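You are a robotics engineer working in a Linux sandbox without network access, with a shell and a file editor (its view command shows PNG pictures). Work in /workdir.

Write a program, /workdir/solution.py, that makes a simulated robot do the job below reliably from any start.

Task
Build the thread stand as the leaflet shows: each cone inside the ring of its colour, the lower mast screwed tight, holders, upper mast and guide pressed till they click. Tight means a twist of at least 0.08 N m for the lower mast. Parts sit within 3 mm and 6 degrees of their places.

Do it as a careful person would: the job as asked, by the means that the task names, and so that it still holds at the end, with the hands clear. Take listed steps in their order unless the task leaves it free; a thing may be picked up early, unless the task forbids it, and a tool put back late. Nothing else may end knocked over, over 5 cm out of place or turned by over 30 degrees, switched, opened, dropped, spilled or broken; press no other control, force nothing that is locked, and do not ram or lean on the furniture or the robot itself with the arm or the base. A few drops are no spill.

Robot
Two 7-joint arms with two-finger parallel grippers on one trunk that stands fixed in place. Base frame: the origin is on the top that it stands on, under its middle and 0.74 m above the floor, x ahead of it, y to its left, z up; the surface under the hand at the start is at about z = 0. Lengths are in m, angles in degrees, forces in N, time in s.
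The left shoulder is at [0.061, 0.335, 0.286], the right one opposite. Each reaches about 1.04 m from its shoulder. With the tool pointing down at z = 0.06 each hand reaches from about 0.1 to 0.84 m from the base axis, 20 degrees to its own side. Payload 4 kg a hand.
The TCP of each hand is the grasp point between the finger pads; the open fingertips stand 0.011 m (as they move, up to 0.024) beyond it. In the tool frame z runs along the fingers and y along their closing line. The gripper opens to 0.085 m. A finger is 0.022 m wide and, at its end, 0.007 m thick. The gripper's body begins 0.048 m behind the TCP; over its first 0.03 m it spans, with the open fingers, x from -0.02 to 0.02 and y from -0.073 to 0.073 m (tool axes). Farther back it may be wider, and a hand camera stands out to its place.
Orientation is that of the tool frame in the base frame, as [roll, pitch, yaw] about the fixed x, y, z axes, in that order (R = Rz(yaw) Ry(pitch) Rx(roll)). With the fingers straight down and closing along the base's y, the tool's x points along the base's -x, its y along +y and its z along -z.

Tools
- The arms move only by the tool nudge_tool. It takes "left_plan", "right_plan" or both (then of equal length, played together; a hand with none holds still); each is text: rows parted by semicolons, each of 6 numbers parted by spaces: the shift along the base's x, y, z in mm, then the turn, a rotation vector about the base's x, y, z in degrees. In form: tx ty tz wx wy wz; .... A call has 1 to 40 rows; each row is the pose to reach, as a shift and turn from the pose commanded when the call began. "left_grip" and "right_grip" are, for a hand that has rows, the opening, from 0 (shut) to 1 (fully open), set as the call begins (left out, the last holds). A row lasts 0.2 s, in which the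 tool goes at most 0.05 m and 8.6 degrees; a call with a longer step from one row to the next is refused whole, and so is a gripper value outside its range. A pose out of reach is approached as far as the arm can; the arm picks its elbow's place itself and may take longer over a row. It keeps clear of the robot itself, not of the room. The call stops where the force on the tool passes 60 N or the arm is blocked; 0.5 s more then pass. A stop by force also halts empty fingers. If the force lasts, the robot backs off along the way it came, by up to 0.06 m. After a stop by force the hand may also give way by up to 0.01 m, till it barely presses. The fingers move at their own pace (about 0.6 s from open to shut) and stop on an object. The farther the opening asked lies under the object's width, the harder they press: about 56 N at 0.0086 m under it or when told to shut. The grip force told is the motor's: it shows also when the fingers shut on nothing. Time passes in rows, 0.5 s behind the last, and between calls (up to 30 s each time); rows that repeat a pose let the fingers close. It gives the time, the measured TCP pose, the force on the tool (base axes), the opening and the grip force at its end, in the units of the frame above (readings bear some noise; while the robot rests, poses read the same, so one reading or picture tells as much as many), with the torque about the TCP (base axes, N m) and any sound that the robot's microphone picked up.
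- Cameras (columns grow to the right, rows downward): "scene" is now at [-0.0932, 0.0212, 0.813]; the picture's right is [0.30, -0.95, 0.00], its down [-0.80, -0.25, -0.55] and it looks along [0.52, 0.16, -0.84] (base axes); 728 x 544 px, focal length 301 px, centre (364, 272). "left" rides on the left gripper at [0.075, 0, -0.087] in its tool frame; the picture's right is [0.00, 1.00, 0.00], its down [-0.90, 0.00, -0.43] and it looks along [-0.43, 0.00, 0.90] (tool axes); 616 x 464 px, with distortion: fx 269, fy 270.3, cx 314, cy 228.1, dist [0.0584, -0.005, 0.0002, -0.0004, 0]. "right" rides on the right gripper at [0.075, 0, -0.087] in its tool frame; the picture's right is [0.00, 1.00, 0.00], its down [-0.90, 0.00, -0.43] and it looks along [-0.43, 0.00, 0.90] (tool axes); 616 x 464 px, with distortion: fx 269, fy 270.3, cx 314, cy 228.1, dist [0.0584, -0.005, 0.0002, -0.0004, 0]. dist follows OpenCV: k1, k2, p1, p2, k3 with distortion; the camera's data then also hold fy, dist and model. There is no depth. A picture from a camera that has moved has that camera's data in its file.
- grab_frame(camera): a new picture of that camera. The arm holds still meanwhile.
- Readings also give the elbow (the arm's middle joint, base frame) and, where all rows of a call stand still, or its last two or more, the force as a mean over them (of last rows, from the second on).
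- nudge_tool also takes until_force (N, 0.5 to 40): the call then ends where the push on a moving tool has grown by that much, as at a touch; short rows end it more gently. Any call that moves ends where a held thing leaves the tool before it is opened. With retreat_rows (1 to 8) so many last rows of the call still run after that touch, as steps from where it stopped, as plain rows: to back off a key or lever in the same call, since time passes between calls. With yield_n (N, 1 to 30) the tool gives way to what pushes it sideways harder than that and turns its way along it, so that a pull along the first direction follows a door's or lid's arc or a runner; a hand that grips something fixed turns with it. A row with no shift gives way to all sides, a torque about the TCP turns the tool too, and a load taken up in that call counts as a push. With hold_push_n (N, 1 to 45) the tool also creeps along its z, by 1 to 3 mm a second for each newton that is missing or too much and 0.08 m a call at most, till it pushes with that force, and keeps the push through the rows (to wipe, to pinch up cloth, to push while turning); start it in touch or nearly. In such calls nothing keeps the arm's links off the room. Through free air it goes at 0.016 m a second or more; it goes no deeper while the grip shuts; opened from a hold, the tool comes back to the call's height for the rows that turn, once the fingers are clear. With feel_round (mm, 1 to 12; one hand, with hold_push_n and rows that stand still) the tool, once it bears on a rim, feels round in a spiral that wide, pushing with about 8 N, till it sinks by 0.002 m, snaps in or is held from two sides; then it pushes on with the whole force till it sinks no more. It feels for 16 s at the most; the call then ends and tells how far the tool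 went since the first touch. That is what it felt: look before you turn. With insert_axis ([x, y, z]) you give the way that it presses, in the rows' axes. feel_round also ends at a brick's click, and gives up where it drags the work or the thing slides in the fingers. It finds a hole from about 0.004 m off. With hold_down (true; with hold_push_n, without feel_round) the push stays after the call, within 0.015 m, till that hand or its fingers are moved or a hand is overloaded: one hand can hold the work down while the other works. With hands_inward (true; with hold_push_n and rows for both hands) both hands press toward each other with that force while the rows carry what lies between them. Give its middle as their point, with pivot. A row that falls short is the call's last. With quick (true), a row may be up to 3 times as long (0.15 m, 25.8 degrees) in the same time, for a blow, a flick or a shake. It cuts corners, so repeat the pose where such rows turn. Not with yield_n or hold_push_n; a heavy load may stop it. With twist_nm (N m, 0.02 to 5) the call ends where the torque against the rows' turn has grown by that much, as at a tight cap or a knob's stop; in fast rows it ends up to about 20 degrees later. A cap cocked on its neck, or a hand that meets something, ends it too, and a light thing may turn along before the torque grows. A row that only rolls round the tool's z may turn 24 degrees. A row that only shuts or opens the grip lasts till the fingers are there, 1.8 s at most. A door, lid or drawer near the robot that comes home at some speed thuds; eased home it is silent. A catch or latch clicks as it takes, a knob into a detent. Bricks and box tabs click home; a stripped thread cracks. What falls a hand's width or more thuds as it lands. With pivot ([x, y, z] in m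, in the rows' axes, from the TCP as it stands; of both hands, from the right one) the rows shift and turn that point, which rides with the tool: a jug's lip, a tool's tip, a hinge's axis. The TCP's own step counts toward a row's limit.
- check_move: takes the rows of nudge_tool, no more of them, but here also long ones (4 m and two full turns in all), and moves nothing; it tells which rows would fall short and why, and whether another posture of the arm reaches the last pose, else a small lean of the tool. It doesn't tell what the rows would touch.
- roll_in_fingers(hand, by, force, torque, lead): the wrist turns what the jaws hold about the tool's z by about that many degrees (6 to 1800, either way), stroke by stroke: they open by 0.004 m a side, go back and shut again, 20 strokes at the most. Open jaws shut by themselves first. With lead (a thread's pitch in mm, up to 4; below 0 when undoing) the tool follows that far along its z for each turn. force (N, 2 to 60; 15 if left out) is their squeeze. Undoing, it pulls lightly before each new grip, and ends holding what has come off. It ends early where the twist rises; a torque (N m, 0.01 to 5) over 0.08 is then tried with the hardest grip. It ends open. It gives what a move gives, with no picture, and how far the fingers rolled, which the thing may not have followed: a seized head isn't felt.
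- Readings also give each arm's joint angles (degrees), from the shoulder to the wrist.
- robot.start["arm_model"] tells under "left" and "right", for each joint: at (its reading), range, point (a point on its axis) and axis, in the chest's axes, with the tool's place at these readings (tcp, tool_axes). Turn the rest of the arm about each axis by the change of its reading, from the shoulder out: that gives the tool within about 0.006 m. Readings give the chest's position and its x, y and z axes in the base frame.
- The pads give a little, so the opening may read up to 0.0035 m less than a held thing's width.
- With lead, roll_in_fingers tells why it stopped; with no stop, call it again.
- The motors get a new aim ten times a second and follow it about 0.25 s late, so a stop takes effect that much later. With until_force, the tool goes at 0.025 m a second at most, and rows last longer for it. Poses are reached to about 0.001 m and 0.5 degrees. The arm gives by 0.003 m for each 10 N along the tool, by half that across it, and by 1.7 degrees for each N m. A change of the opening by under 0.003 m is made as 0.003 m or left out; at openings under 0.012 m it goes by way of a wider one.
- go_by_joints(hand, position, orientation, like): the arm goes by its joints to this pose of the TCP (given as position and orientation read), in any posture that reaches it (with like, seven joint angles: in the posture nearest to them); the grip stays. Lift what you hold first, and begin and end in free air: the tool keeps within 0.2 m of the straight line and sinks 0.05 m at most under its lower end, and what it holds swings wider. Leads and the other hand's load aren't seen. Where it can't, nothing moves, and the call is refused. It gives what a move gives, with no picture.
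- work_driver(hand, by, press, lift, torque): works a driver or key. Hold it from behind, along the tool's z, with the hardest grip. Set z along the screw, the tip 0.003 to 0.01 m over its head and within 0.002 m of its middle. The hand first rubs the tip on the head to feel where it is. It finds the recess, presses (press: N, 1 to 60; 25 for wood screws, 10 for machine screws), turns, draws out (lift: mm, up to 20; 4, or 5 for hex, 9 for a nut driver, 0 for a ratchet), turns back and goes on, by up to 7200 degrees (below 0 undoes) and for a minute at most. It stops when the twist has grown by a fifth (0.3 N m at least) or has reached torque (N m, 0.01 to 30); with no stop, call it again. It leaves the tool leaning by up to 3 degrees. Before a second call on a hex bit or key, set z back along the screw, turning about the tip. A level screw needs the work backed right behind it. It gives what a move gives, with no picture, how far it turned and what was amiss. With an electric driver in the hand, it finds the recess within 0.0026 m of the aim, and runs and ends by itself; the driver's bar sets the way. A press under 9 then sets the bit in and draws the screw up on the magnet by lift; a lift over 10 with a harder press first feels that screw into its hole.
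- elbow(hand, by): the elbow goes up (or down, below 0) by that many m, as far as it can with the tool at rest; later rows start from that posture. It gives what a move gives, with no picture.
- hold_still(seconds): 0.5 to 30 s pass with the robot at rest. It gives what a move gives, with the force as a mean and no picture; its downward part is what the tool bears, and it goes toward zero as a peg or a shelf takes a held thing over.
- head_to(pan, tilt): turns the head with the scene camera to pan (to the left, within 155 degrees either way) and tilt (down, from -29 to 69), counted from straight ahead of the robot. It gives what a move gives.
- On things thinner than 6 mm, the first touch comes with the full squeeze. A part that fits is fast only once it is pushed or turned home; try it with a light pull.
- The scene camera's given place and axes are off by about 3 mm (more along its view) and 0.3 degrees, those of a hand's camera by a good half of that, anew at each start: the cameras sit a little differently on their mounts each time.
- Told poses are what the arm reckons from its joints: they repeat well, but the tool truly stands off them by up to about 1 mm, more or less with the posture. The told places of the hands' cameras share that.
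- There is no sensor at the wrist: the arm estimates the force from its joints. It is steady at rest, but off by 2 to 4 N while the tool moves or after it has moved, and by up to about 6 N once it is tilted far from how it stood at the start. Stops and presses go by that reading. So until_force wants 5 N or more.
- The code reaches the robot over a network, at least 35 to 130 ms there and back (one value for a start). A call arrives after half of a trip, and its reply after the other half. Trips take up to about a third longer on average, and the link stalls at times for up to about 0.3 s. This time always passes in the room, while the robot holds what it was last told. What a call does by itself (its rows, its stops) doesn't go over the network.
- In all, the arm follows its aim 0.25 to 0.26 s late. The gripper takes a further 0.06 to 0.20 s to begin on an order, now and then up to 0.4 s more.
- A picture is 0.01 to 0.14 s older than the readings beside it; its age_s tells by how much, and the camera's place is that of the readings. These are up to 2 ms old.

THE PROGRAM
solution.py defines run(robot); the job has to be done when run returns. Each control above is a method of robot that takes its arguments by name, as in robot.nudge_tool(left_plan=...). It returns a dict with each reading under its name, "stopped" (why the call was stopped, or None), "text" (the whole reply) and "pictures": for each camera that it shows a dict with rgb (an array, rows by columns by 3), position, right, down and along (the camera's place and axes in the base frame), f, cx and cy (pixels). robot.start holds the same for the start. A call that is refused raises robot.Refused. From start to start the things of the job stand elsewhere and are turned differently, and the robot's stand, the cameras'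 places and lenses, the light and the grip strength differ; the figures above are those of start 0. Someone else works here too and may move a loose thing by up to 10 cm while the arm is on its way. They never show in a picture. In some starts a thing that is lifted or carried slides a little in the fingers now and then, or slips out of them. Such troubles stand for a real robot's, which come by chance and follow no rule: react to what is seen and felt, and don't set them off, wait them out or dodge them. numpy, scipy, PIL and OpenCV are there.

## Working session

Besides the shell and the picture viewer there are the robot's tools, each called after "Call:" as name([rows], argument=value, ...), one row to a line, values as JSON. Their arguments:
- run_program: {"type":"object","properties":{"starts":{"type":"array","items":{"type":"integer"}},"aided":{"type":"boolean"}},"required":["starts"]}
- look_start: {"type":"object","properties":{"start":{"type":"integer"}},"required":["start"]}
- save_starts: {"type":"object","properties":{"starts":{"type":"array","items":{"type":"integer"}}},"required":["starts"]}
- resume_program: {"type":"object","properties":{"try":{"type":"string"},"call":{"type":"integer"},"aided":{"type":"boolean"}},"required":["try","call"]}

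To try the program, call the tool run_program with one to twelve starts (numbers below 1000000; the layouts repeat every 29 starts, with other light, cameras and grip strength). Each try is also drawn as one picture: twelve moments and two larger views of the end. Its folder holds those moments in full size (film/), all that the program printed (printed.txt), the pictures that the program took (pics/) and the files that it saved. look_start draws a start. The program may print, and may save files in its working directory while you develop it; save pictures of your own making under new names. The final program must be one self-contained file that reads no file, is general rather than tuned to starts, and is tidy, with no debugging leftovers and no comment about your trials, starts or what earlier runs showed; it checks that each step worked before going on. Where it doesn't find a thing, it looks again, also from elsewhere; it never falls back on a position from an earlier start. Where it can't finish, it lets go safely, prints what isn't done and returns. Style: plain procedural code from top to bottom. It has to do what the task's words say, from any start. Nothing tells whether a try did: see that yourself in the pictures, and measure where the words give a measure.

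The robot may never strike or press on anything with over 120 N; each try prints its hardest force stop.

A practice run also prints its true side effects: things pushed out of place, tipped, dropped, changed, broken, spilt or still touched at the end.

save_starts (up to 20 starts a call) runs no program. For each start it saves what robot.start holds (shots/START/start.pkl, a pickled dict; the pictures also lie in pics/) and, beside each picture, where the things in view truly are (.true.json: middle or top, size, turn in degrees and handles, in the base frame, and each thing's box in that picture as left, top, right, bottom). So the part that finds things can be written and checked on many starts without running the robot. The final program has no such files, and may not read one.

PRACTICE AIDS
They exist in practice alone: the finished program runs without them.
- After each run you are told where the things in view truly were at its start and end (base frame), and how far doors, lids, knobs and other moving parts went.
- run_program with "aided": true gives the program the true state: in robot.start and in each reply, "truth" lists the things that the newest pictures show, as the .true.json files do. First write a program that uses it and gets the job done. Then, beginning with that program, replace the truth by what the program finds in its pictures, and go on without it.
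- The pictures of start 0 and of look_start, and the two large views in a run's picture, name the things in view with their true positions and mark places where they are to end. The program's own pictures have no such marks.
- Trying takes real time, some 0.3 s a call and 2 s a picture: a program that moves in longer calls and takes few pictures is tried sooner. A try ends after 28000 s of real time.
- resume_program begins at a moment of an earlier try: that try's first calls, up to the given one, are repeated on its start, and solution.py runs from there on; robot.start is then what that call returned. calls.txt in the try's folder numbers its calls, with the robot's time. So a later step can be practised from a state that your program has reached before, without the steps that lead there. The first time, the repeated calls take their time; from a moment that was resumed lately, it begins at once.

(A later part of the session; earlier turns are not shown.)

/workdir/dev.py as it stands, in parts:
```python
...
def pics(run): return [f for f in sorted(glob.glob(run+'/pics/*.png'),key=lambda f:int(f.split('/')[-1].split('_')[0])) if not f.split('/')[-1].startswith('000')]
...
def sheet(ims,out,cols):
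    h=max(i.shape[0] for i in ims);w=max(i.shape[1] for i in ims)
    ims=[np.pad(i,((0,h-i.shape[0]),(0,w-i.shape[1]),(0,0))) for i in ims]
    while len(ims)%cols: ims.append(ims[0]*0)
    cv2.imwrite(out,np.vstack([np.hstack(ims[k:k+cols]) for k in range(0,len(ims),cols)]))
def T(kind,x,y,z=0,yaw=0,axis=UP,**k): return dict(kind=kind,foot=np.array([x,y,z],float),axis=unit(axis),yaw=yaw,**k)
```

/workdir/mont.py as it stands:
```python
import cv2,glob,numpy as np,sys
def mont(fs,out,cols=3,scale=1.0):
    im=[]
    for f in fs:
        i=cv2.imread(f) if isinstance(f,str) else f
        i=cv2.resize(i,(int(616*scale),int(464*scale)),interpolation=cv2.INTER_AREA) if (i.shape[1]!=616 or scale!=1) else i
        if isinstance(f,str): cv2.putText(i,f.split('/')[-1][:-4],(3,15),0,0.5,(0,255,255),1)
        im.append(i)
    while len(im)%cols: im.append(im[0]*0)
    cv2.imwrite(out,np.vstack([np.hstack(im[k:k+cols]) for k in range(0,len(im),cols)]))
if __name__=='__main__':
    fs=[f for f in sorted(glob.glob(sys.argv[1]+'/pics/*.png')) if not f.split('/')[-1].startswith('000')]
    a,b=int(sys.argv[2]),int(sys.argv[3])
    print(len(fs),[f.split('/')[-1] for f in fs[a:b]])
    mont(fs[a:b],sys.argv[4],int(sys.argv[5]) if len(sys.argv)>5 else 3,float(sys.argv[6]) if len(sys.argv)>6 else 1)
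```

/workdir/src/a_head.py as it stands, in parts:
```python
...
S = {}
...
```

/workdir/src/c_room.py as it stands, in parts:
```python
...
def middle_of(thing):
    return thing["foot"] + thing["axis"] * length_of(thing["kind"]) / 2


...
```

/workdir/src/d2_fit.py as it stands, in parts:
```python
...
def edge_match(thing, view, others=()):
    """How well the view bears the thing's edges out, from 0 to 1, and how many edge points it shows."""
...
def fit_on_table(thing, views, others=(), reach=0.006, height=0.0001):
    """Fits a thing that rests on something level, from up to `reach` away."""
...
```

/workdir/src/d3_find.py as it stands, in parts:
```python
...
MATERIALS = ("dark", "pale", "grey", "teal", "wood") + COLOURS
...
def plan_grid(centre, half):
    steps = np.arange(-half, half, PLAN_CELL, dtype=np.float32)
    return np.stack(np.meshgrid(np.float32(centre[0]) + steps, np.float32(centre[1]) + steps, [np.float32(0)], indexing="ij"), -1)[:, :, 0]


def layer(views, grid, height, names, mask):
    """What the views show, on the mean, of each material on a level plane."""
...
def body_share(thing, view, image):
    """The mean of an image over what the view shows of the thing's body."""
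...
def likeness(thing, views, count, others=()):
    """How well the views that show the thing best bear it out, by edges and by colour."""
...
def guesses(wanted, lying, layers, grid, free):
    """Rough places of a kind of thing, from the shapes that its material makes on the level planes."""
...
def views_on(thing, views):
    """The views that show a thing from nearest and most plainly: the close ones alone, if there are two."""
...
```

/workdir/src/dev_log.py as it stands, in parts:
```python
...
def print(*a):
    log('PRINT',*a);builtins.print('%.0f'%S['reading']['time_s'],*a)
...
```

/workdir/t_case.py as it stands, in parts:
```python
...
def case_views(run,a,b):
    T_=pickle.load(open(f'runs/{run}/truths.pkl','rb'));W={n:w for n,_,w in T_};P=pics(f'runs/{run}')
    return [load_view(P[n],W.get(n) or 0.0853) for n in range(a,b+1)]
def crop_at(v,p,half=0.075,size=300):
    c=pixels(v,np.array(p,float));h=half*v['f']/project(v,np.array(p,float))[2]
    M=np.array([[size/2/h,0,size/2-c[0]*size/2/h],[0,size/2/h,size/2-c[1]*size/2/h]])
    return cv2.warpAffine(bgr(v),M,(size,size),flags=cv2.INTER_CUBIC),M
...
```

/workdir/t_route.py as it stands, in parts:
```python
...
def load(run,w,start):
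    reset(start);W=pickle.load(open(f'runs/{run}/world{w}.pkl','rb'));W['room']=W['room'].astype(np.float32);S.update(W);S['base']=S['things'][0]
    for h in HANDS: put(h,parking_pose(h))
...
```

```bash
cd /workdir; ls runs | tail -40 | tr '\n' ' '; echo; grep -h "SEATED" runs/01[5-9]*/log.txt | awk '{print $4,$6,$7,$8,$9}' | sort | awk '{k=$1; a[k]=a[k]" "$2"/"$3"/"substr($5,1,1)} END{for(k in a) print k, a[k]}' | cut -c1-1500; cat dev.py t_case.py src/dev_drop.py
```

```text
010_start8 011_start1 011_start11 011_start16 011_start18 011_start2 011_start20 011_start21 011_start22 011_start27 011_start4 011_start6 011_start7 012_start3 013_start3 013_start7 014_start0 014_start1 014_start2 014_start4 015_start0 016_start10 016_start11 016_start12 016_start13 016_start5 016_start6 016_start8 016_start9 017_start8 018_start11 018_start12 018_start6 018_start8 018_start9 019_start14 019_start15 019_start16 019_start17 019_start19 
guide  0.65/h-1.3/T 0.67/h-1.2/T 0.68/h-0.5/T 0.68/h0.0/T 0.69/h2.1/T 0.74/h2.7/T
lower  0.06/h-3.0/T 0.07/h2.1/T 0.07/h2.1/T 0.07/h2.1/T 0.07/h2.1/T 0.07/h3.0/T 0.07/h3.0/T 0.07/h3.0/T 0.07/h3.0/T 0.07/h3.0/T 0.07/h3.0/T 0.07/h3.0/T 0.07/h4.4/F 0.07/h4.4/F 0.08/h4.3/F 0.09/h-2.8/T 0.09/h-2.8/T 0.09/h-2.8/T 0.12/h-2.9/T 0.12/h-2.9/T 0.12/h-3.0/T 0.12/h-3.0/T 0.12/h-3.4/T 0.12/h-3.4/T 0.12/h-3.4/T 0.12/h-3.4/T 0.12/h-3.4/T 0.13/h-3.1/T 0.13/h-3.1/T 0.14/h-2.3/T 0.14/h-2.3/T 0.16/h-2.8/T 0.16/h-2.8/T 0.23/h-3.2/T 0.23/h-3.2/T 0.53/h-1.4/T 0.53/h0.7/T 0.55/h-0.5/T 0.55/h-1.3/T 0.58/h-0.2/T 0.58/h-0.2/T 0.58/h1.6/T 0.60/h0.8/T 0.61/h-0.8/T 0.62/h-0.8/T 0.62/h0.2/T 0.65/h1.4/T 0.69/h-2.1/T
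upper  0.66/h-2.1/T 0.72/h1.2/T 0.73/h3.2/T 0.74/h0.3/T 0.75/h-0.4/T 0.76/h1.4/T
holder  0.05/h-2.7/T 0.05/h-2.7/T 0.06/h-0.1/T 0.06/h-0.1/T 0.06/h-1.0/T 0.06/h-1.0/T 0.06/h-3.4/T 0.06/h-3.4/T 0.06/h37.0/F 0.06/h37.0/F 0.07/h-1.2/T 0.07/h-1.2/T 0.07/h45.0/F 0.07/h45.0/F 0.07/h7.6/F 0.07/h7.6/F 0.08/h0.7/T 0.08/h0.7/T 0.08/h0.9/T 0.08/h7.5/F 0.09/h37.0/F 0.11/h38.0/F 0.11/h38.0/F 0.12/h42.5/F 0.53/h1.8/T 0.53/h2.0/T 0.56/h2.6/T 0.57/h0.9/T 0.58/h1.1/T 0.59/h2.7/T 0.61/h2.7/T 0.62/h0.6/T 0.63/h1.0/T 0.63/h3.1/T 0.64/h1.5/T 0.65/h1.3/T 0.65/h8.3/F 0.66/h1.0/T 0.66/h1.3/T 0.66/h1.4/T 0.67/h2.7/T 0.68/h0.9/T 0.68/h1.3/T 0.68/h2.7/T 0.69/h1.2/T 0.70/h8.4/F 0.70/h8.5/F 0.71/h0.6/T 0.71/h8.3/F 0.71/h8.4/F 0.71/h8.4/F 0.71/h8.4/F 0.72/h0.8/T 0.72/h2.1/T 0.72/h8.4/F 0.72/h8.4/F 0.72/h8.4/F 0.72/h8.5/F 0.72/h8.5/F 0.73/h2.4/T 0.73/h2.9/T 0.73/h8.1/F 0.73/h8.2/F 0.73/h8.2/F 0.73/h8.2/F 0.73/h8.3/F 0.73/h8.4/F 0.73/h8.4/F 0.73/h8.4/F 0.73/h8.5/F 0.73/h8.5/F 0.73/h8.5/F 0.73/h8.6/F 0.74/h8.3/F 0.74/h8.4/F 0.74/h8.4/F 0.74/h8.4/F 0.74/h8.4/F 0.74/h8.4/F 0.74/h8.5/F 0.74/h8.5/F 0.74/h8.5/F 0.74/h8.7/F 0.75/h8.2/F 0.75/h8.2/F 0.75/h8.3/F 0.75/h8.3/F 0.75/h8.3/F 0.75/h8.3/F 0.75/h8.3/F 0.75/h8.4/F 0.75/h8.4/F 0.75/h8.4/F 0.75/h8.4/F 0.75/h8.4/F 0.75/h8.4/F 0.75/h8.4/F 0.75/h8.4/F 0.75/h8.4/F 0.75/h8.4/F 0.75/h8.5/F 0.75/h8.5/F 0.75/h8.5/F 0.75/h8.5/F 0.75/h8.5/F 0.75/h8.5/F 0.75/h8.5/F 0.75/h8.6/F 0.75/h8.6/F 0.75/h8.6/F 0.75/h8.7/F 0.76/h8.2/F 0.76/h8.2/F 0.76/h8.2/F 0.76/h8.4/F 0.76/h8.4/F 0.76/h8.4/F 0.76/h8.4/F 0.76/h8.4/F 0.76/h8.4/F 0.76/h8.4/F 0.76/h8.5/F 0.76/h8.5/
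cup  0.08/h0.1/T 0.08/h0.1/T 0.08/h0.2/T 0.08/h0.2/T 0.08/h0.2/T 0.08/h0.2/T 0.08/h0.2/T 0.09/h-0.7/T 0.09/h-0.7/T 0.13/h5.1/F 0.13/h5.1/F 0.13/h5.1/F 0.13/h5.1/F 0.14/h-3.5/T 0.15/h4.2/F 0.41/h-4.1/T 0.69/h-0.8/T 0.70/h0.5/T 0.70/h1.4/T 0.71/h0.7/T 0.72/h-0.3/T 0.72/h-1.1/T 0.72/h0.4/T 0.74/h-0.1/T 0.74/h-0.6/T 0.74/h1.3/T 0.75/h0.3/T 0.75/h0.5/T 0.75/h0.6/T 0.75/h0.7/T 0.76/h0.7/T 0.76/h1.2/T 0.76/h2.0/T 0.77/h-0.9/T 0.77/h0.2/T 0.77/h0.9/T 0.77/h1.3/T 0.78/h-0.1/T 0.78/h0.1/T 0.79/h-0.2/T 0.79/h1.1/T 0.80/h0.4/T 0.80/h2.6/T 0.81/h-0.1/T 0.82/h0.3/T 0.82/h0.5/T 0.82/h1.6/T 0.83/h1.0/T 0.83/h1.8/T 0.83/h2.4/T 0.84/h1.1/T
cone  0.56/h4.5/T 0.57/h4.0/T 0.59/h1.0/T 0.62/h3.5/T 0.66/h-0.2/T 0.66/h-0.9/T 0.66/h2.0/T 0.74/h-1.1/T 0.75/h-0.3/T 0.75/h2.1/T 0.77/h-1.2/T 0.79/h-0.2/T 0.79/h2.7/T 0.79/h2.7/T 0.80/h-0.5/T 0.80/h2.3/T 0.81/h0.6/T 0.83/h2.1/T
import sys,glob,json,time,pickle,os
sys.path.insert(0,'/workdir')
import cam
from mont import mont
for f in ['a_head','b_arm','c_room','d1_camera','d2_fit','d3_find','e_grasp','f_survey','g_job']:
    if os.path.exists('/workdir/src/%s.py'%f): exec(compile(open('/workdir/src/%s.py'%f).read(),f,'exec'))
np.set_printoptions(precision=4,suppress=True,linewidth=170)
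def reset(start=3):
    S.clear();st=pickle.load(open('/workdir/shots/%d/start.pkl'%(start%29),'rb'))
    S.update(reading=dict(st),mount={c:np.zeros(6) for c in HANDS+('scene',)},things=[],built=[],shunned=[],leaflets=[],held=None,sounds='');S['table colour']={};read_arm_model(st)
CA=np.array([[0,1,0],[-0.902,0,-0.431],[-0.431,0,0.902]])
def load_view(path,width=0.0853):
    c=cam.load(path);name=path[:-4].split('_')[-1]
    if name in HANDS:
        A=np.array([c['right'],c['down'],c['along']]);axes=Rotation.from_matrix(A.T@CA).as_matrix()
        S['reading'][name+'_position']=c['position']-axes@[0.075,0,-0.087]
        S['reading'][name+'_orientation']=Rotation.from_matrix(axes).as_euler('xyz',degrees=True);S['reading'][name+'_gripper_width']=width
    v=make_view(name,c);v['rgb']=np.asarray(c['rgb'],np.float32);v['path']=path;return v
def pics(run): return [f for f in sorted(glob.glob(run+'/pics/*.png'),key=lambda f:int(f.split('/')[-1].split('_')[0])) if not f.split('/')[-1].startswith('000')]
def bgr(v): return v['rgb'][:,:,::-1].astype(np.uint8).copy()
PAL={'table':(0,90,140),'grey':(160,160,160),'dark':(-100,-100,-100),'red':(0,0,255),'blue':(255,0,0),'yellow':(0,255,255),'teal':(255,255,0),'mat':(0,140,0),'wood':(140,0,100)}
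def classes(v):
    im=sum(v['class'][k][...,None]*np.array(c) for k,c in PAL.items())*v['open'][...,None]
    return np.clip(im,0,255).astype(np.uint8)
def draw(v,things,box=None,s=4,others=(),gain=1.2):
    pts=[outline(t,v,others)[1] for t in things];pts=np.vstack(pts) if pts else np.zeros((0,2))
    if box is None:
        c=pixels(v,things[0]['foot']+things[0]['axis']*length_of(things[0]['kind'])/2);h=int(464/s)
        box=(int(np.clip(c[0]-h/2,0,616-h)),int(np.clip(c[1]-h/2,0,464-h)),h,h)
    im=cam.crop({'rgb':v['rgb']},*box,s,0,None,gain)
    for p in pts:
        x,y=int((p[0]-box[0]+.5)*s),int((p[1]-box[1]+.5)*s)
        if 0<=x<im.shape[1]-1 and 0<=y<im.shape[0]-1: im[y:y+2,x:x+2]=(0,255,0)
    return im
def sheet(ims,out,cols):
    h=max(i.shape[0] for i in ims);w=max(i.shape[1] for i in ims)
    ims=[np.pad(i,((0,h-i.shape[0]),(0,w-i.shape[1]),(0,0))) for i in ims]
    while len(ims)%cols: ims.append(ims[0]*0)
    cv2.imwrite(out,np.vstack([np.hstack(ims[k:k+cols]) for k in range(0,len(ims),cols)]))
def T(kind,x,y,z=0,yaw=0,axis=UP,**k): return dict(kind=kind,foot=np.array([x,y,z],float),axis=unit(axis),yaw=yaw,**k)
from t_route import *
def case_views(run,a,b):
    T_=pickle.load(open(f'runs/{run}/truths.pkl','rb'));W={n:w for n,_,w in T_};P=pics(f'runs/{run}')
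    return [load_view(P[n],W.get(n) or 0.0853) for n in range(a,b+1)]
def crop_at(v,p,half=0.075,size=300):
    c=pixels(v,np.array(p,float));h=half*v['f']/project(v,np.array(p,float))[2]
    M=np.array([[size/2/h,0,size/2-c[0]*size/2/h],[0,size/2/h,size/2-c[1]*size/2/h]])
    return cv2.warpAffine(bgr(v),M,(size,size),flags=cv2.INTER_CUBIC),M
if __name__=='__main__':
    ims=[]
    for run,w,a,b,p in [('019_start14',4,118,119,(.319,-.012,.045)),('019_start15',2,46,47,(.284,.22,.017)),('019_start16',4,130,131,(.313,-.105,.03)),('019_start17',2,94,95,(.215,-.049,.026)),('019_start19',2,48,49,(.402,.16,.066))]:
        load(run,w,int(run[9:]))
        for v in case_views(run,a,b): ims.append(crop_at(v,p)[0])
    sheet(ims[0::2]+ims[1::2],'tmp/x.png',5)


MOST_TROUBLES=4
_D={'rng':np.random.default_rng(int(time.time()*1e3)%2**31),'carry':False,'dropped':[]}
_carry,_follow=carry,follow
def carry(hand,goal):
    kind=S['held']['kind']
    _D['carry']=('entry' in goal) and kind in DROP_KINDS and len(S['built']) not in _D['dropped'] and _D['rng'].random()<0.75
    try: return _carry(hand,goal)
    finally: _D['carry']=False
def follow(hand,points,width=None,step=0.04,**o):
    if not _D['carry']: return _follow(hand,points,width,step,**o)
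    _D['carry']=False;_D['dropped'].append(len(S['built']))
    here=pose_of(hand);here[3]=points[0][3]+wrap(here[3]-points[0][3])
    path=subdivide([here]+list(points),step,7.4)[1:]
    n=max(1,int(len(path)*_D['rng'].uniform(0.3,0.95)))
    _follow(hand,list(path[:n]));held=S['held'];f=held_thing(*measured(hand))['foot']
    nudge(hand,np.vstack([path[n:n+3],path[[min(n+2,len(path)-1)]*3]]),held['width']+0.008)
    command('hold_still',seconds=2);set_opening(hand,held['width']-SQUEEZE[held['kind']])
    log('DROP',held['kind'],_mm(f),'from base %.0f'%(1000*np.linalg.norm((f-S['base']['foot'])[:2])))
    _D['last']=held['thing']
    return {'stopped':'dropped on purpose'}
DROP_KINDS=('lower','cup','holder','cone','upper','guide')
_seen={}
_snap=snap
def snap(camera):
    v=_snap(camera)
    for x in _T['truth']:
        if 'size' in x: _seen[x.get('id',x['name'])]=x
    _D.setdefault('truths',[]).append((_T['pics'],[x for x in _T['truth'] if 'size' in x],S['reading'].get(camera+'_gripper_width')))
    return v
_sv=survey
def survey(steps):
    k=len(_D.get('truths',[]));_sv(steps)
    allt=[x for _,l,_ in _D['truths'][k:] for x in l if any(n in x['name'] for n in _NAMES.values()) and 'base' not in x['name'] and 'block' not in x['name']]
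    uniq=[]
    for x in allt[::-1]:
        if not any(x['name']==y['name'] and np.linalg.norm(np.array(x['centre'])-y['centre'])<0.004 for y in uniq): uniq.append(x)
    missed=[]
    for x in uniq:
        c=np.array(x['centre'])
        if 'guide' in x['name'] and x['tilt']<5: c=c-0.015*heading(x['yaw']-90)
        m=[t for t in S['things'] if _NAMES[t['kind']] in x['name'] and np.linalg.norm(middle_of(t)-c)<(0.02 if 'guide' in x['name'] else 0.006) and abs(np.degrees(np.arccos(np.clip(t['axis'][2],-1,1)))-x['tilt'])<10]
        if x['tilt']>3 and 'lower' not in x['name'] or not m:
            log('   TRUTH',x['name'],_mm(x['centre']),'tilt %.0f'%x['tilt'],'from base %.0f'%(1000*np.linalg.norm((c-S['base']['foot'])[:2])),'found' if m else 'MISSED')
        if not m: missed.append({'kind':'patch','foot':c,'axis':UP})
    if missed and not _D.get('extra',0)>=len(S['built'])+1:
        _D['extra']=len(S['built'])+1;look_closely(missed[:2])
    pickle.dump(_D['truths'],open('truths.pkl','wb'));log('   pics',_D['truths'][k][0],_D['truths'][-1][0],'world',_T['w'])
```

```bash
cd /workdir; head -30 runs/019_start17/log.txt | cut -c1-260; ls runs/019_start17; head -70 runs/019_start17/calls.txt | cut -c1-150 | tail -30
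```

```text
  66 #33   SEATED lower 0 0.06 h-3.0 t0 True truth e[-159.7 322.1 55.2] tilt 0/93
 130 #68   close looks [('lower', 0.51, '[391 -366 10]'), ('cone', 0.36, '[16 -140 -0]'), ('cone', 0.24, '[30 -132 30]'), ('patch', 0, '[10 -145 0]'), ('patch', 0, '[-123 -1 0]')] 10
 146 #74   close looks [('cone', 0.41, '[77 -91 0]')] 2
 317 #150   close looks [('cone', 0.17, '[127 -544 28]'), ('patch', 0, '[727 6 0]')] 4
 317 #150 SURVEY cpu 80 MB 926 12 of 13 leaflets 2 [('lower', 0.53, '[390 -365 13]', 'lying')]
 317 #150    TRUTH yellow thread cone [80 -85 50] tilt 0 from base 157 MISSED
 317 #150    TRUTH yellow thread cone [61 -102 50] tilt 0 from base 182 MISSED
 317 #150    TRUTH yellow thread cone [13 -143 50] tilt 0 from base 245 MISSED
 363 #166   close looks [('patch', 0, '[80 -85 50]'), ('patch', 0, '[61 -102 50]')] 4
 363 #166    pics 0 42 world 1
 363 #166 PLAN lower 0 right [372 -323 28](293 20 0) [380 11 12]lying 
 386 #174   locate lower True 0.53 d[0.8 0.3 -1.0] e[0.2 1.1 -1.5] tilt 94/93
 388 #176   locate lower True 0.47 d[-0.4 0.5 -0.9] e[-0.2 1.6 -2.0] tilt 93/93
 395 #180   hold 0.23 w14.7 F39 d[0.0 0.0] 0.0 e[-0.2 1.3 -1.9] tilt 93/93
 399 #183   hold 0.42 w14.7 F39 d[0.0 0.0] 0.0 e[0.3 1.1 -2.1] tilt 92/93
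 408 #188   locate lower True 0.33 d[0.1 -0.2 0.8] e[0.4 0.4 -0.0] tilt 93/93
 408 #188 PLAN lower 0 left [380 68 26](90 45 0) [380 60 0] 
 434 #196   locate lower True 0.48 d[-1.5 3.9 0.5] e[-2.9 4.3 -0.0] tilt 94/93
 437 #198   locate lower True 0.45 d[0.2 0.9 -0.1] e[-2.7 5.2 -0.1] tilt 94/93
 442 #202   hold 0.26 w14.7 F42 d[0.0 0.0] 0.0 e[-0.6 5.9 1.1] tilt 94/93
 447 #205   hold 0.43 w14.7 F42 d[0.0 0.0] 0.0 e[-0.4 -1.5 6.1] tilt 0/1
 456 #210   locate lower True 0.69 d[-0.9 1.3 -0.0] e[0.1 0.1 -0.7]
 456 #210 PLAN lower 0 left [380 61 84](320 0 0) seat 
 463 #215   locate lower True 0.60 d[0.0 0.9 -0.0] e[0.1 1.0 -0.7]
 465 #217   locate lower True 0.65 d[-0.1 -0.2 -0.0] e[-0.0 0.8 -0.7]
 470 #221   hold 0.59 w14.7 F40 d[0.0 0.0] 0.0 e[0.2 1.2 -0.5]
 478 #226 DROP lower [278 26 55] from base 71
 478 #226 PRINT Trouble: the left hand was stopped on its way: dropped on purpose
 595 #281   close looks [('lower', 0.24, '[5 -41 0]'), ('lower', 0.18, '[70 368 -0]'), ('patch', 0, '[-128 -6 0]')] 6
 611 #287   close looks [('cone', 0.42, '[79 -82 0]')] 2
calls.txt
film
film.png
holds.pkl
log.txt
pics
printed.txt
solution.py
truths.pkl
world1.pkl
world2.pkl
world3.pkl
world4.pkl
41 89.1 s nudge_tool
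42 89.2 s grab_frame
43 89.4 s check_move
44 91.0 s nudge_tool
45 97.7 s go_by_joints
46 105.5 s go_by_joints
47 105.6 s check_move
48 110.0 s nudge_tool
49 110.1 s grab_frame
50 110.3 s check_move
51 111.5 s nudge_tool
52 111.7 s grab_frame
53 111.9 s check_move
54 117.9 s nudge_tool
55 118.0 s grab_frame
56 118.2 s check_move
57 123.0 s nudge_tool
58 123.2 s grab_frame
59 123.3 s check_move
60 125.0 s nudge_tool
61 125.1 s grab_frame
62 127.4 s elbow
63 127.6 s check_move
64 128.8 s nudge_tool
65 128.9 s grab_frame
66 129.1 s check_move
67 130.2 s nudge_tool
68 130.3 s grab_frame
69 140.1 s check_move
70 142.8 s nudge_tool
```

```bash
cd /workdir; cat > tmp/q.py <<'E'
from t_case import *
T_=pickle.load(open('runs/019_start17/truths.pkl','rb'));P=pics('runs/019_start17')
for n,l,w in T_[:26]:
    c=[x['centre'] for x in l if 'yellow' in x['name']]
    j=json.load(open(P[n][:-4]+'.json'))
    print(n,P[n].split('/')[-1],c,np.round(j['position'],3),np.round(j['along'],2))
E
PYTHONPATH=. python3 tmp/q.py
```

```text
Traceback (most recent call last):
  File "/workdir/tmp/q.py", line 1, in <module>
    from t_case import *
  File "/workdir/t_case.py", line 1, in <module>
    from t_route import *
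  File "/workdir/t_route.py", line 1, in <module>
    from dev import *
  File "/workdir/dev.py", line 3, in <module>
    import cam
  File "/workdir/cam.py", line 1, in <module>
    import numpy as np,cv2,json
ModuleNotFoundError: No module named 'cv2'
```

```bash
cd /workdir; cp tmp/q.py q.py; python3 q.py
```

```text
0 009_scene.png [[0.013, -0.143, 0.05]] [-0.104  0.006  0.8  ] [ 0.36  0.04 -0.93]
1 014_left.png [[0.013, -0.143, 0.05]] [0.211 0.001 0.43 ] [-0.24  0.   -0.97]
2 018_left.png [[0.013, -0.143, 0.05]] [ 0.497 -0.161  0.431] [-0.21  0.12 -0.97]
3 021_left.png [[0.013, -0.143, 0.05]] [ 0.213 -0.328  0.431] [ 0.    0.23 -0.97]
4 025_left.png [[0.013, -0.143, 0.05]] [ 0.065 -0.086  0.444] [-0.1  -0.06 -0.99]
5 034_right.png [[0.013, -0.143, 0.05]] [0.494 0.172 0.43 ] [-0.21 -0.12 -0.97]
6 038_right.png [[0.013, -0.143, 0.05]] [0.208 0.333 0.432] [ 0.   -0.23 -0.97]
7 041_right.png [[0.013, -0.143, 0.05]] [0.062 0.084 0.444] [-0.1   0.06 -0.99]
8 046_right.png [[0.013, -0.143, 0.05]] [ 0.36  -0.332  0.23 ] [-0.38 -0.1  -0.92]
9 049_right.png [[0.013, -0.143, 0.05]] [ 0.423 -0.298  0.24 ] [-0.22 -0.06 -0.97]
10 053_right.png [[0.013, -0.143, 0.05]] [0.179 0.026 0.372] [-0.78 -0.21 -0.59]
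11 062_left.png [[0.013, -0.143, 0.05]] [ 0.071 -0.133  0.242] [ 0.23  0.07 -0.97]
12 066_left.png [[0.013, -0.143, 0.05]] [ 0.064 -0.141  0.242] [ 0.23  0.   -0.97]
13 070_left.png [[0.013, -0.143, 0.05]] [ 0.178 -0.027  0.371] [-0.78  0.21 -0.59]
14 073_left.png [[0.061, -0.102, 0.05]] [ 0.025 -0.205  0.241] [ 0.22  0.06 -0.97]
15 077_left.png [[0.08, -0.085, 0.05]] [ 0.052 -0.143  0.294] [-0.11  0.03 -0.99]
16 081_left.png [[0.08, -0.085, 0.05]] [ 0.05  -0.147  0.294] [-0.12  0.   -0.99]
17 084_left.png [[0.08, -0.085, 0.05]] [ 0.046 -0.149  0.254] [-0.12  0.   -0.99]
18 088_left.png [[0.08, -0.085, 0.05]] [ 0.118 -0.056  0.241] [ 0.16  0.17 -0.97]
19 091_left.png [[0.08, -0.085, 0.05]] [ 0.033 -0.127  0.241] [ 0.2   0.12 -0.97]
20 095_left.png [[0.08, -0.085, 0.05]] [ 0.358 -0.103  0.43 ] [-0.17  0.17 -0.97]
21 098_left.png [[0.08, -0.085, 0.05]] [ 0.155 -0.171  0.431] [ 0.06  0.23 -0.97]
22 107_right.png [[0.08, -0.085, 0.05]] [0.355 0.112 0.431] [-0.17 -0.17 -0.97]
23 110_right.png [[0.08, -0.085, 0.05]] [ 0.107 -0.     0.439] [ 0.06  0.   -1.  ]
24 113_right.png [[0.08, -0.085, 0.05]] [0.152 0.174 0.432] [ 0.06 -0.22 -0.97]
25 122_right.png [[0.08, -0.085, 0.05]] [-0.24  -0.318  0.444] [-0.03  0.11 -0.99]
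```

```bash
cd /workdir; cat t_route.py | head -20; cat > q.py <<'E'
from t_case import *
ims=[]
for run,w,ns,p in [('019_start17',1,[4,11,12,15,17,18],None),('019_start16',2,range(20,65),(.297,-.471))]:
    load(run,w,int(run[9:]))
    T_=pickle.load(open(f'runs/{run}/truths.pkl','rb'));L={n:l for n,l,_ in T_}
    out=[]
    for n in ns:
        c=[x['centre'] for x in L[n] if 'yellow' in x['name']]
        if not c: continue
        v=case_views(run,n,n)[0];t=T('cone',c[0][0],c[0][1],colour='yellow')
        out.append((np.linalg.norm(v['position']-c[0]),n,v,t))
    for d,n,v,t in sorted(out,key=lambda o:o[0])[:5]:
        t=fit_on_table(t,[v],reach=0.002)
        print(run,n,'%.2f'%d,edge_match(t,v),body_share(t,v,v['class']['yellow']),body_share(t,v,v['class']['warm']),body_share(t,v,v['class']['sallow']),S['table colour'])
        ims.append(crop_at(v,middle_of(t))[0])
sheet(ims,'tmp/x.png',5)
E
python3 q.py
```

```text
from dev import *
def put(hand,q):
    S['reading'][hand+'_position']=q[:3];S['reading'][hand+'_orientation']=Rotation.from_matrix(frame(q)).as_euler('xyz',degrees=True)
    e,w,r,sp=posture(hand,q);S['reading'][hand+'_elbow']=e;S['reading'][hand+'_joint angles']=[0]*6+[r*S['arm'][hand]['roll sign']]
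def load(run,w,start):
    reset(start);W=pickle.load(open(f'runs/{run}/world{w}.pkl','rb'));W['room']=W['room'].astype(np.float32);S.update(W);S['base']=S['things'][0]
    for h in HANDS: put(h,parking_pose(h))
def case(run,w,start,hi,goalxy,lying):
    load(run,w,start);H=pickle.load(open(f'runs/{run}/holds.pkl','rb'))[hi];held=H['held'];hand=held['hand']
    thing=[t for t in S['things'] if t['kind']==held['kind']][0];held['thing']=thing
    p,axes=H['tool'];S['reading'][hand+'_position']=p;S['reading'][hand+'_orientation']=Rotation.from_matrix(axes).as_euler('xyz',degrees=True);put(hand,pose_of(hand))
    return hand,held,thing
if __name__=='__main__':
    for run,w,start,hi,xy,lying in [('014_start0',1,0,0,(0.431,0.400),1),('016_start8',2,8,0,(0.44,0.53),0)]:
        hand,held,thing=case(run,w,start,hi,xy,lying)
        here=pose_of(hand);L=load_balls(held)
        print(run,hand,here,'roll',posture(hand,here)[2:],'slack',slack(hand,here,0.015,[thing],L,True))
        goals=[l for l in lying_places(thing) if np.linalg.norm(l['foot'][:2]-xy)<0.002] if lying else [{**thing,'foot':np.r_[xy,0],'axis':UP}]
        for goal in goals:
            poses=placings(hand,held,goal,[thing])[0]
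019_start17 18 0.20 (0.8139965874992257, 409) 0.5390546917915344 -0.004998264834284782 0.2201182246208191 {'left': (np.float64(0.17500000000000002), np.float64(0.27500000000000013))}
019_start17 12 0.20 (0.8292375166092613, 403) 0.5614866018295288 0.006889292038977146 0.24039539694786072 {'left': (np.float64(0.17500000000000002), np.float64(0.27500000000000013))}
019_start17 11 0.20 (0.8469973695910912, 384) 0.6092357635498047 0.014160411432385445 0.2633998394012451 {'left': (np.float64(0.17500000000000002), np.float64(0.27500000000000013))}
019_start17 17 0.21 (0.8179253383999447, 201) 0.9004991054534912 0.06835068017244339 0.4379935562610626 {'left': (np.float64(0.17500000000000002), np.float64(0.27500000000000013))}
019_start17 15 0.25 (0.8143356166032495, 292) 0.5688613653182983 0.015455461107194424 0.24876250326633453 {'left': (np.float64(0.17500000000000002), np.float64(0.27500000000000013))}
019_start16 58 0.20 (0.8314459040266763, 413) 0.5691406726837158 0.009195048362016678 0.24739259481430054 {'scene': (np.float64(0.135), np.float64(0.27500000000000013)), 'left': (np.float64(0.135), np.float64(0.2550000000000001)), 'right': (np.float64(0.14500000000000002), np.float64(0.27500000000000013))}
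019_start16 61 0.20 (0.8152858264102273, 408) 0.5826699137687683 0.00600110087543726 0.25003325939178467 {'scene': (np.float64(0.135), np.float64(0.27500000000000013)), 'left': (np.float64(0.135), np.float64(0.2550000000000001)), 'right': (np.float64(0.14500000000000002), np.float64(0.27500000000000013))}
019_start16 60 0.20 (0.8430252541030236, 398) 0.6270114183425903 0.019504880532622337 0.27619773149490356 {'scene': (np.float64(0.135), np.float64(0.27500000000000013)), 'left': (np.float64(0.135), np.float64(0.2550000000000001)), 'right': (np.float64(0.14500000000000002), np.float64(0.27500000000000013))}
019_start16 63 0.20 (0.8121346608234299, 409) 0.5817632675170898 0.014211844652891159 0.25449833273887634 {'scene': (np.float64(0.135), np.float64(0.27500000000000013)), 'left': (np.float64(0.135), np.float64(0.2550000000000001)), 'right': (np.float64(0.14500000000000002), np.float64(0.27500000000000013))}
019_start16 64 0.20 (0.8149326817542774, 406) 0.5950700640678406 0.008144989609718323 0.2559657692909241 {'scene': (np.float64(0.135), np.float64(0.27500000000000013)), 'left': (np.float64(0.135), np.float64(0.2550000000000001)), 'right': (np.float64(0.14500000000000002), np.float64(0.27500000000000013))}
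```

View /workdir/tmp/x.png

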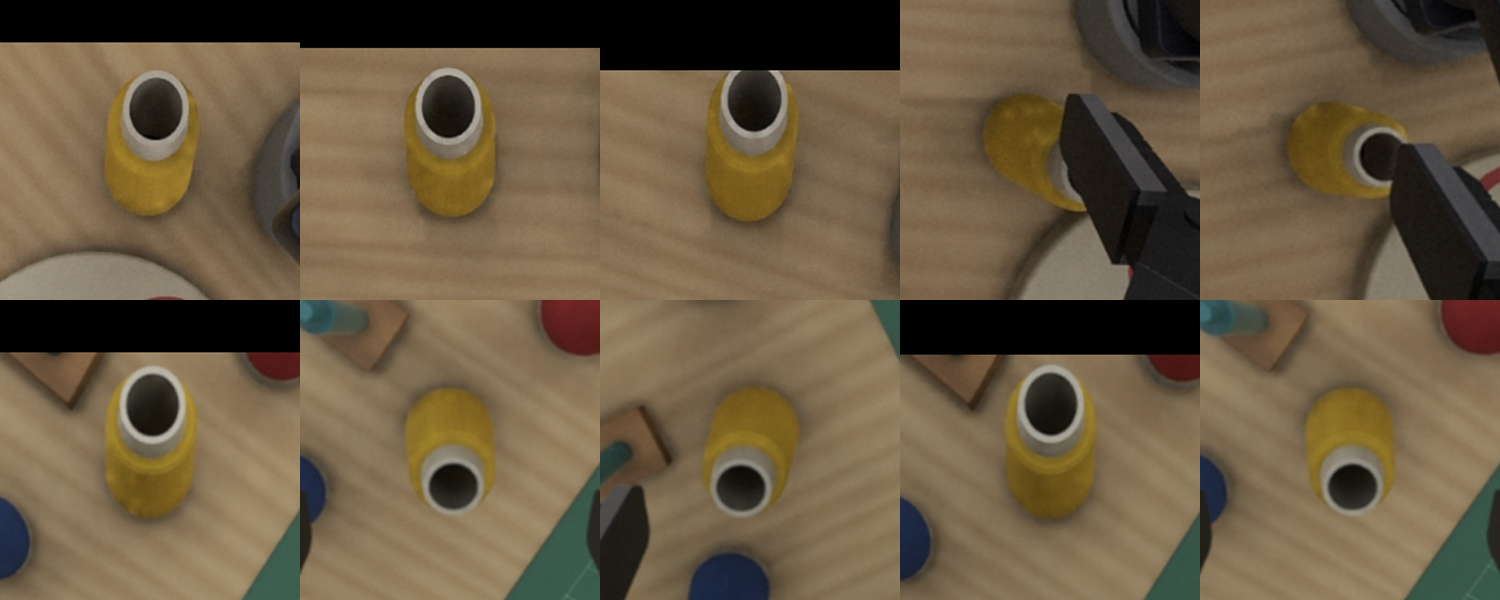

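```bash
cd /workdir; grep -n "close looks\|SURVEY\|TRUTH\|DROP\|pics" runs/019_start16/log.txt | cut -c1-220 | head -20; cat > q.py <<'E'
from t_case import *
run='019_start16';load(run,2,16)
views=case_views(run,20,64);c=np.array([.297,-.471,0])
import sys
for b in (8,len(views)):
    vs=views[:b];grid=plan_grid(S['base']['foot'],0.6)
    layers={l:layer(vs,grid,l,MATERIALS,'plain') for l in (0.03,0.05,0.075)}
    for g in guesses({'kind':'cone','colour':'yellow'},False,layers,grid,1):
        near,count=views_on(g,vs);t=fit_on_table(g,near[:4],reach=0.008)
        print(b,g['foot']-c,t['foot']-c,likeness(t,near,count),[(v['path'][-13:],round(edge_match(t,v)[0],2)) for v in near])
    t=T('cone',*c[:2],colour='yellow');near,count=views_on(t,vs);t=fit_on_table(t,near[:4],reach=0.003)
    print('true',t['foot']-c,likeness(t,near,count),[(v['path'][-13:],round(edge_match(t,v)[0],2)) for v in near])
E
python3 q.py
```

```text
1:  95 #44   close looks [('lower', 0.53, '[193 -337 9]')] 2
2:  95 #44 SURVEY cpu 18 MB 462 13 of 13 leaflets 2 [('lower', 0.56, '[193 -338 11]', 'lying'), ('holder', 0.55, '[262 113 -0]', ''), ('holder', 0.51, '[80 62 -0]', '')]
3:  95 #44    pics 0 9 world 1
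14: 152 #78 DROP lower [294 -222 65] from base 88
16: 264 #134   close looks [('lower', 0.3, '[508 -156 10]'), ('lower', 0.26, '[491 -310 11]'), ('patch', 0, '[775 -148 0]'), ('patch', 0, '[95 -560 0]')] 8
17: 297 #144   close looks [('lower', 0.47, '[293 -218 16]')] 2
18: 332 #154   close looks [('patch', 0, '[-130 5 0]')] 2
19: 455 #215   close looks [('block', 0.49, '[330 -365 -0]')] 2
20: 479 #233   close looks [('cone', 0.37, '[296 -468 -0]'), ('cone', 0.2, '[303 -450 29]'), ('patch', 0, '[297 -472 0]')] 6
21: 479 #233 SURVEY cpu 84 MB 895 12 of 13 leaflets 2 [('lower', 0.53, '[295 -217 16]', '')]
22: 479 #233    TRUTH yellow thread cone [297 -471 50] tilt 0 from base 332 MISSED
23: 482 #239   close looks [('patch', 0, '[297 -471 50]')] 2
24: 482 #239    pics 20 64 world 2
41: 674 #283 DROP cup [259 -7 69] from base 151
43: 740 #320   close looks [('holder', 0.49, '[80 61 -0]')] 2
44: 740 #320 SURVEY cpu 14 MB 895 12 of 12 leaflets 2 [('holder', 0.54, '[262 114 -0]', ''), ('holder', 0.52, '[80 63 0]', '')]
45: 740 #320    pics 75 84 world 3
60: 814 #357 DROP cup [302 -90 147] from base 58
63: 938 #424   close looks [('holder', 0.49, '[79 62 -0]'), ('cup', 0.16, '[-7 -28 -0]'), ('cup', 0.14, '[-43 28 0]'), ('patch', 0, '[775 -148 0]'), ('patch', 0, '[-132 5 0]')] 10
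65: 969 #434   close looks [('cup', 0.29, '[314 -104 16]')] 2
8 [-0.0043  0.011   0.    ] [ 0.0007  0.0016 -0.    ] 0.7127733466356726 [('118_right.png', 0.72), ('122_right.png', 0.56), ('/107_left.png', 0.74), ('/110_left.png', 0.74), ('102_scene.png', 0.66)]
8 [0.5282 0.496  0.    ] [0.5202 0.488  0.    ] 0.0 []
8 [0.5757 0.791  0.    ] [ 0.5699  0.7932 -0.    ] 0.03360821923793617 [('102_scene.png', 0.17)]
true [ 0.0007  0.0015 -0.    ] 0.7111994393459015 [('118_right.png', 0.72), ('122_right.png', 0.57), ('/107_left.png', 0.74), ('/110_left.png', 0.73), ('102_scene.png', 0.66)]
45 [-0.1393 -0.239   0.    ] [-0.1465 -0.2471 -0.    ] 0.15539109103261295 [('226_right.png', 0.1), ('260_right.png', 0.17), ('137_right.png', 0.19)]
45 [-0.0493 -0.269   0.    ] [-0.0449 -0.2774  0.    ] 0.20497375148392286 [('254_right.png', 0.22), ('272_right.png', 0.2), ('257_right.png', 0.19), ('222_right.png', 0.08), ('219_right.png', 0.03)]
45 [0.0007 0.0085 0.    ] [-0.0011  0.0001  0.0001] 0.6805685838289484 [('266_right.png', 0.76), ('275_right.png', 0.81), ('269_right.png', 0.8), ('257_right.png', 0.77), ('272_right.png', 0.8)]
true [-0.0011  0.0002  0.    ] 0.7100142645914896 [('257_right.png', 0.8), ('266_right.png', 0.75), ('263_right.png', 0.82), ('272_right.png', 0.8), ('275_right.png', 0.8)]
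```

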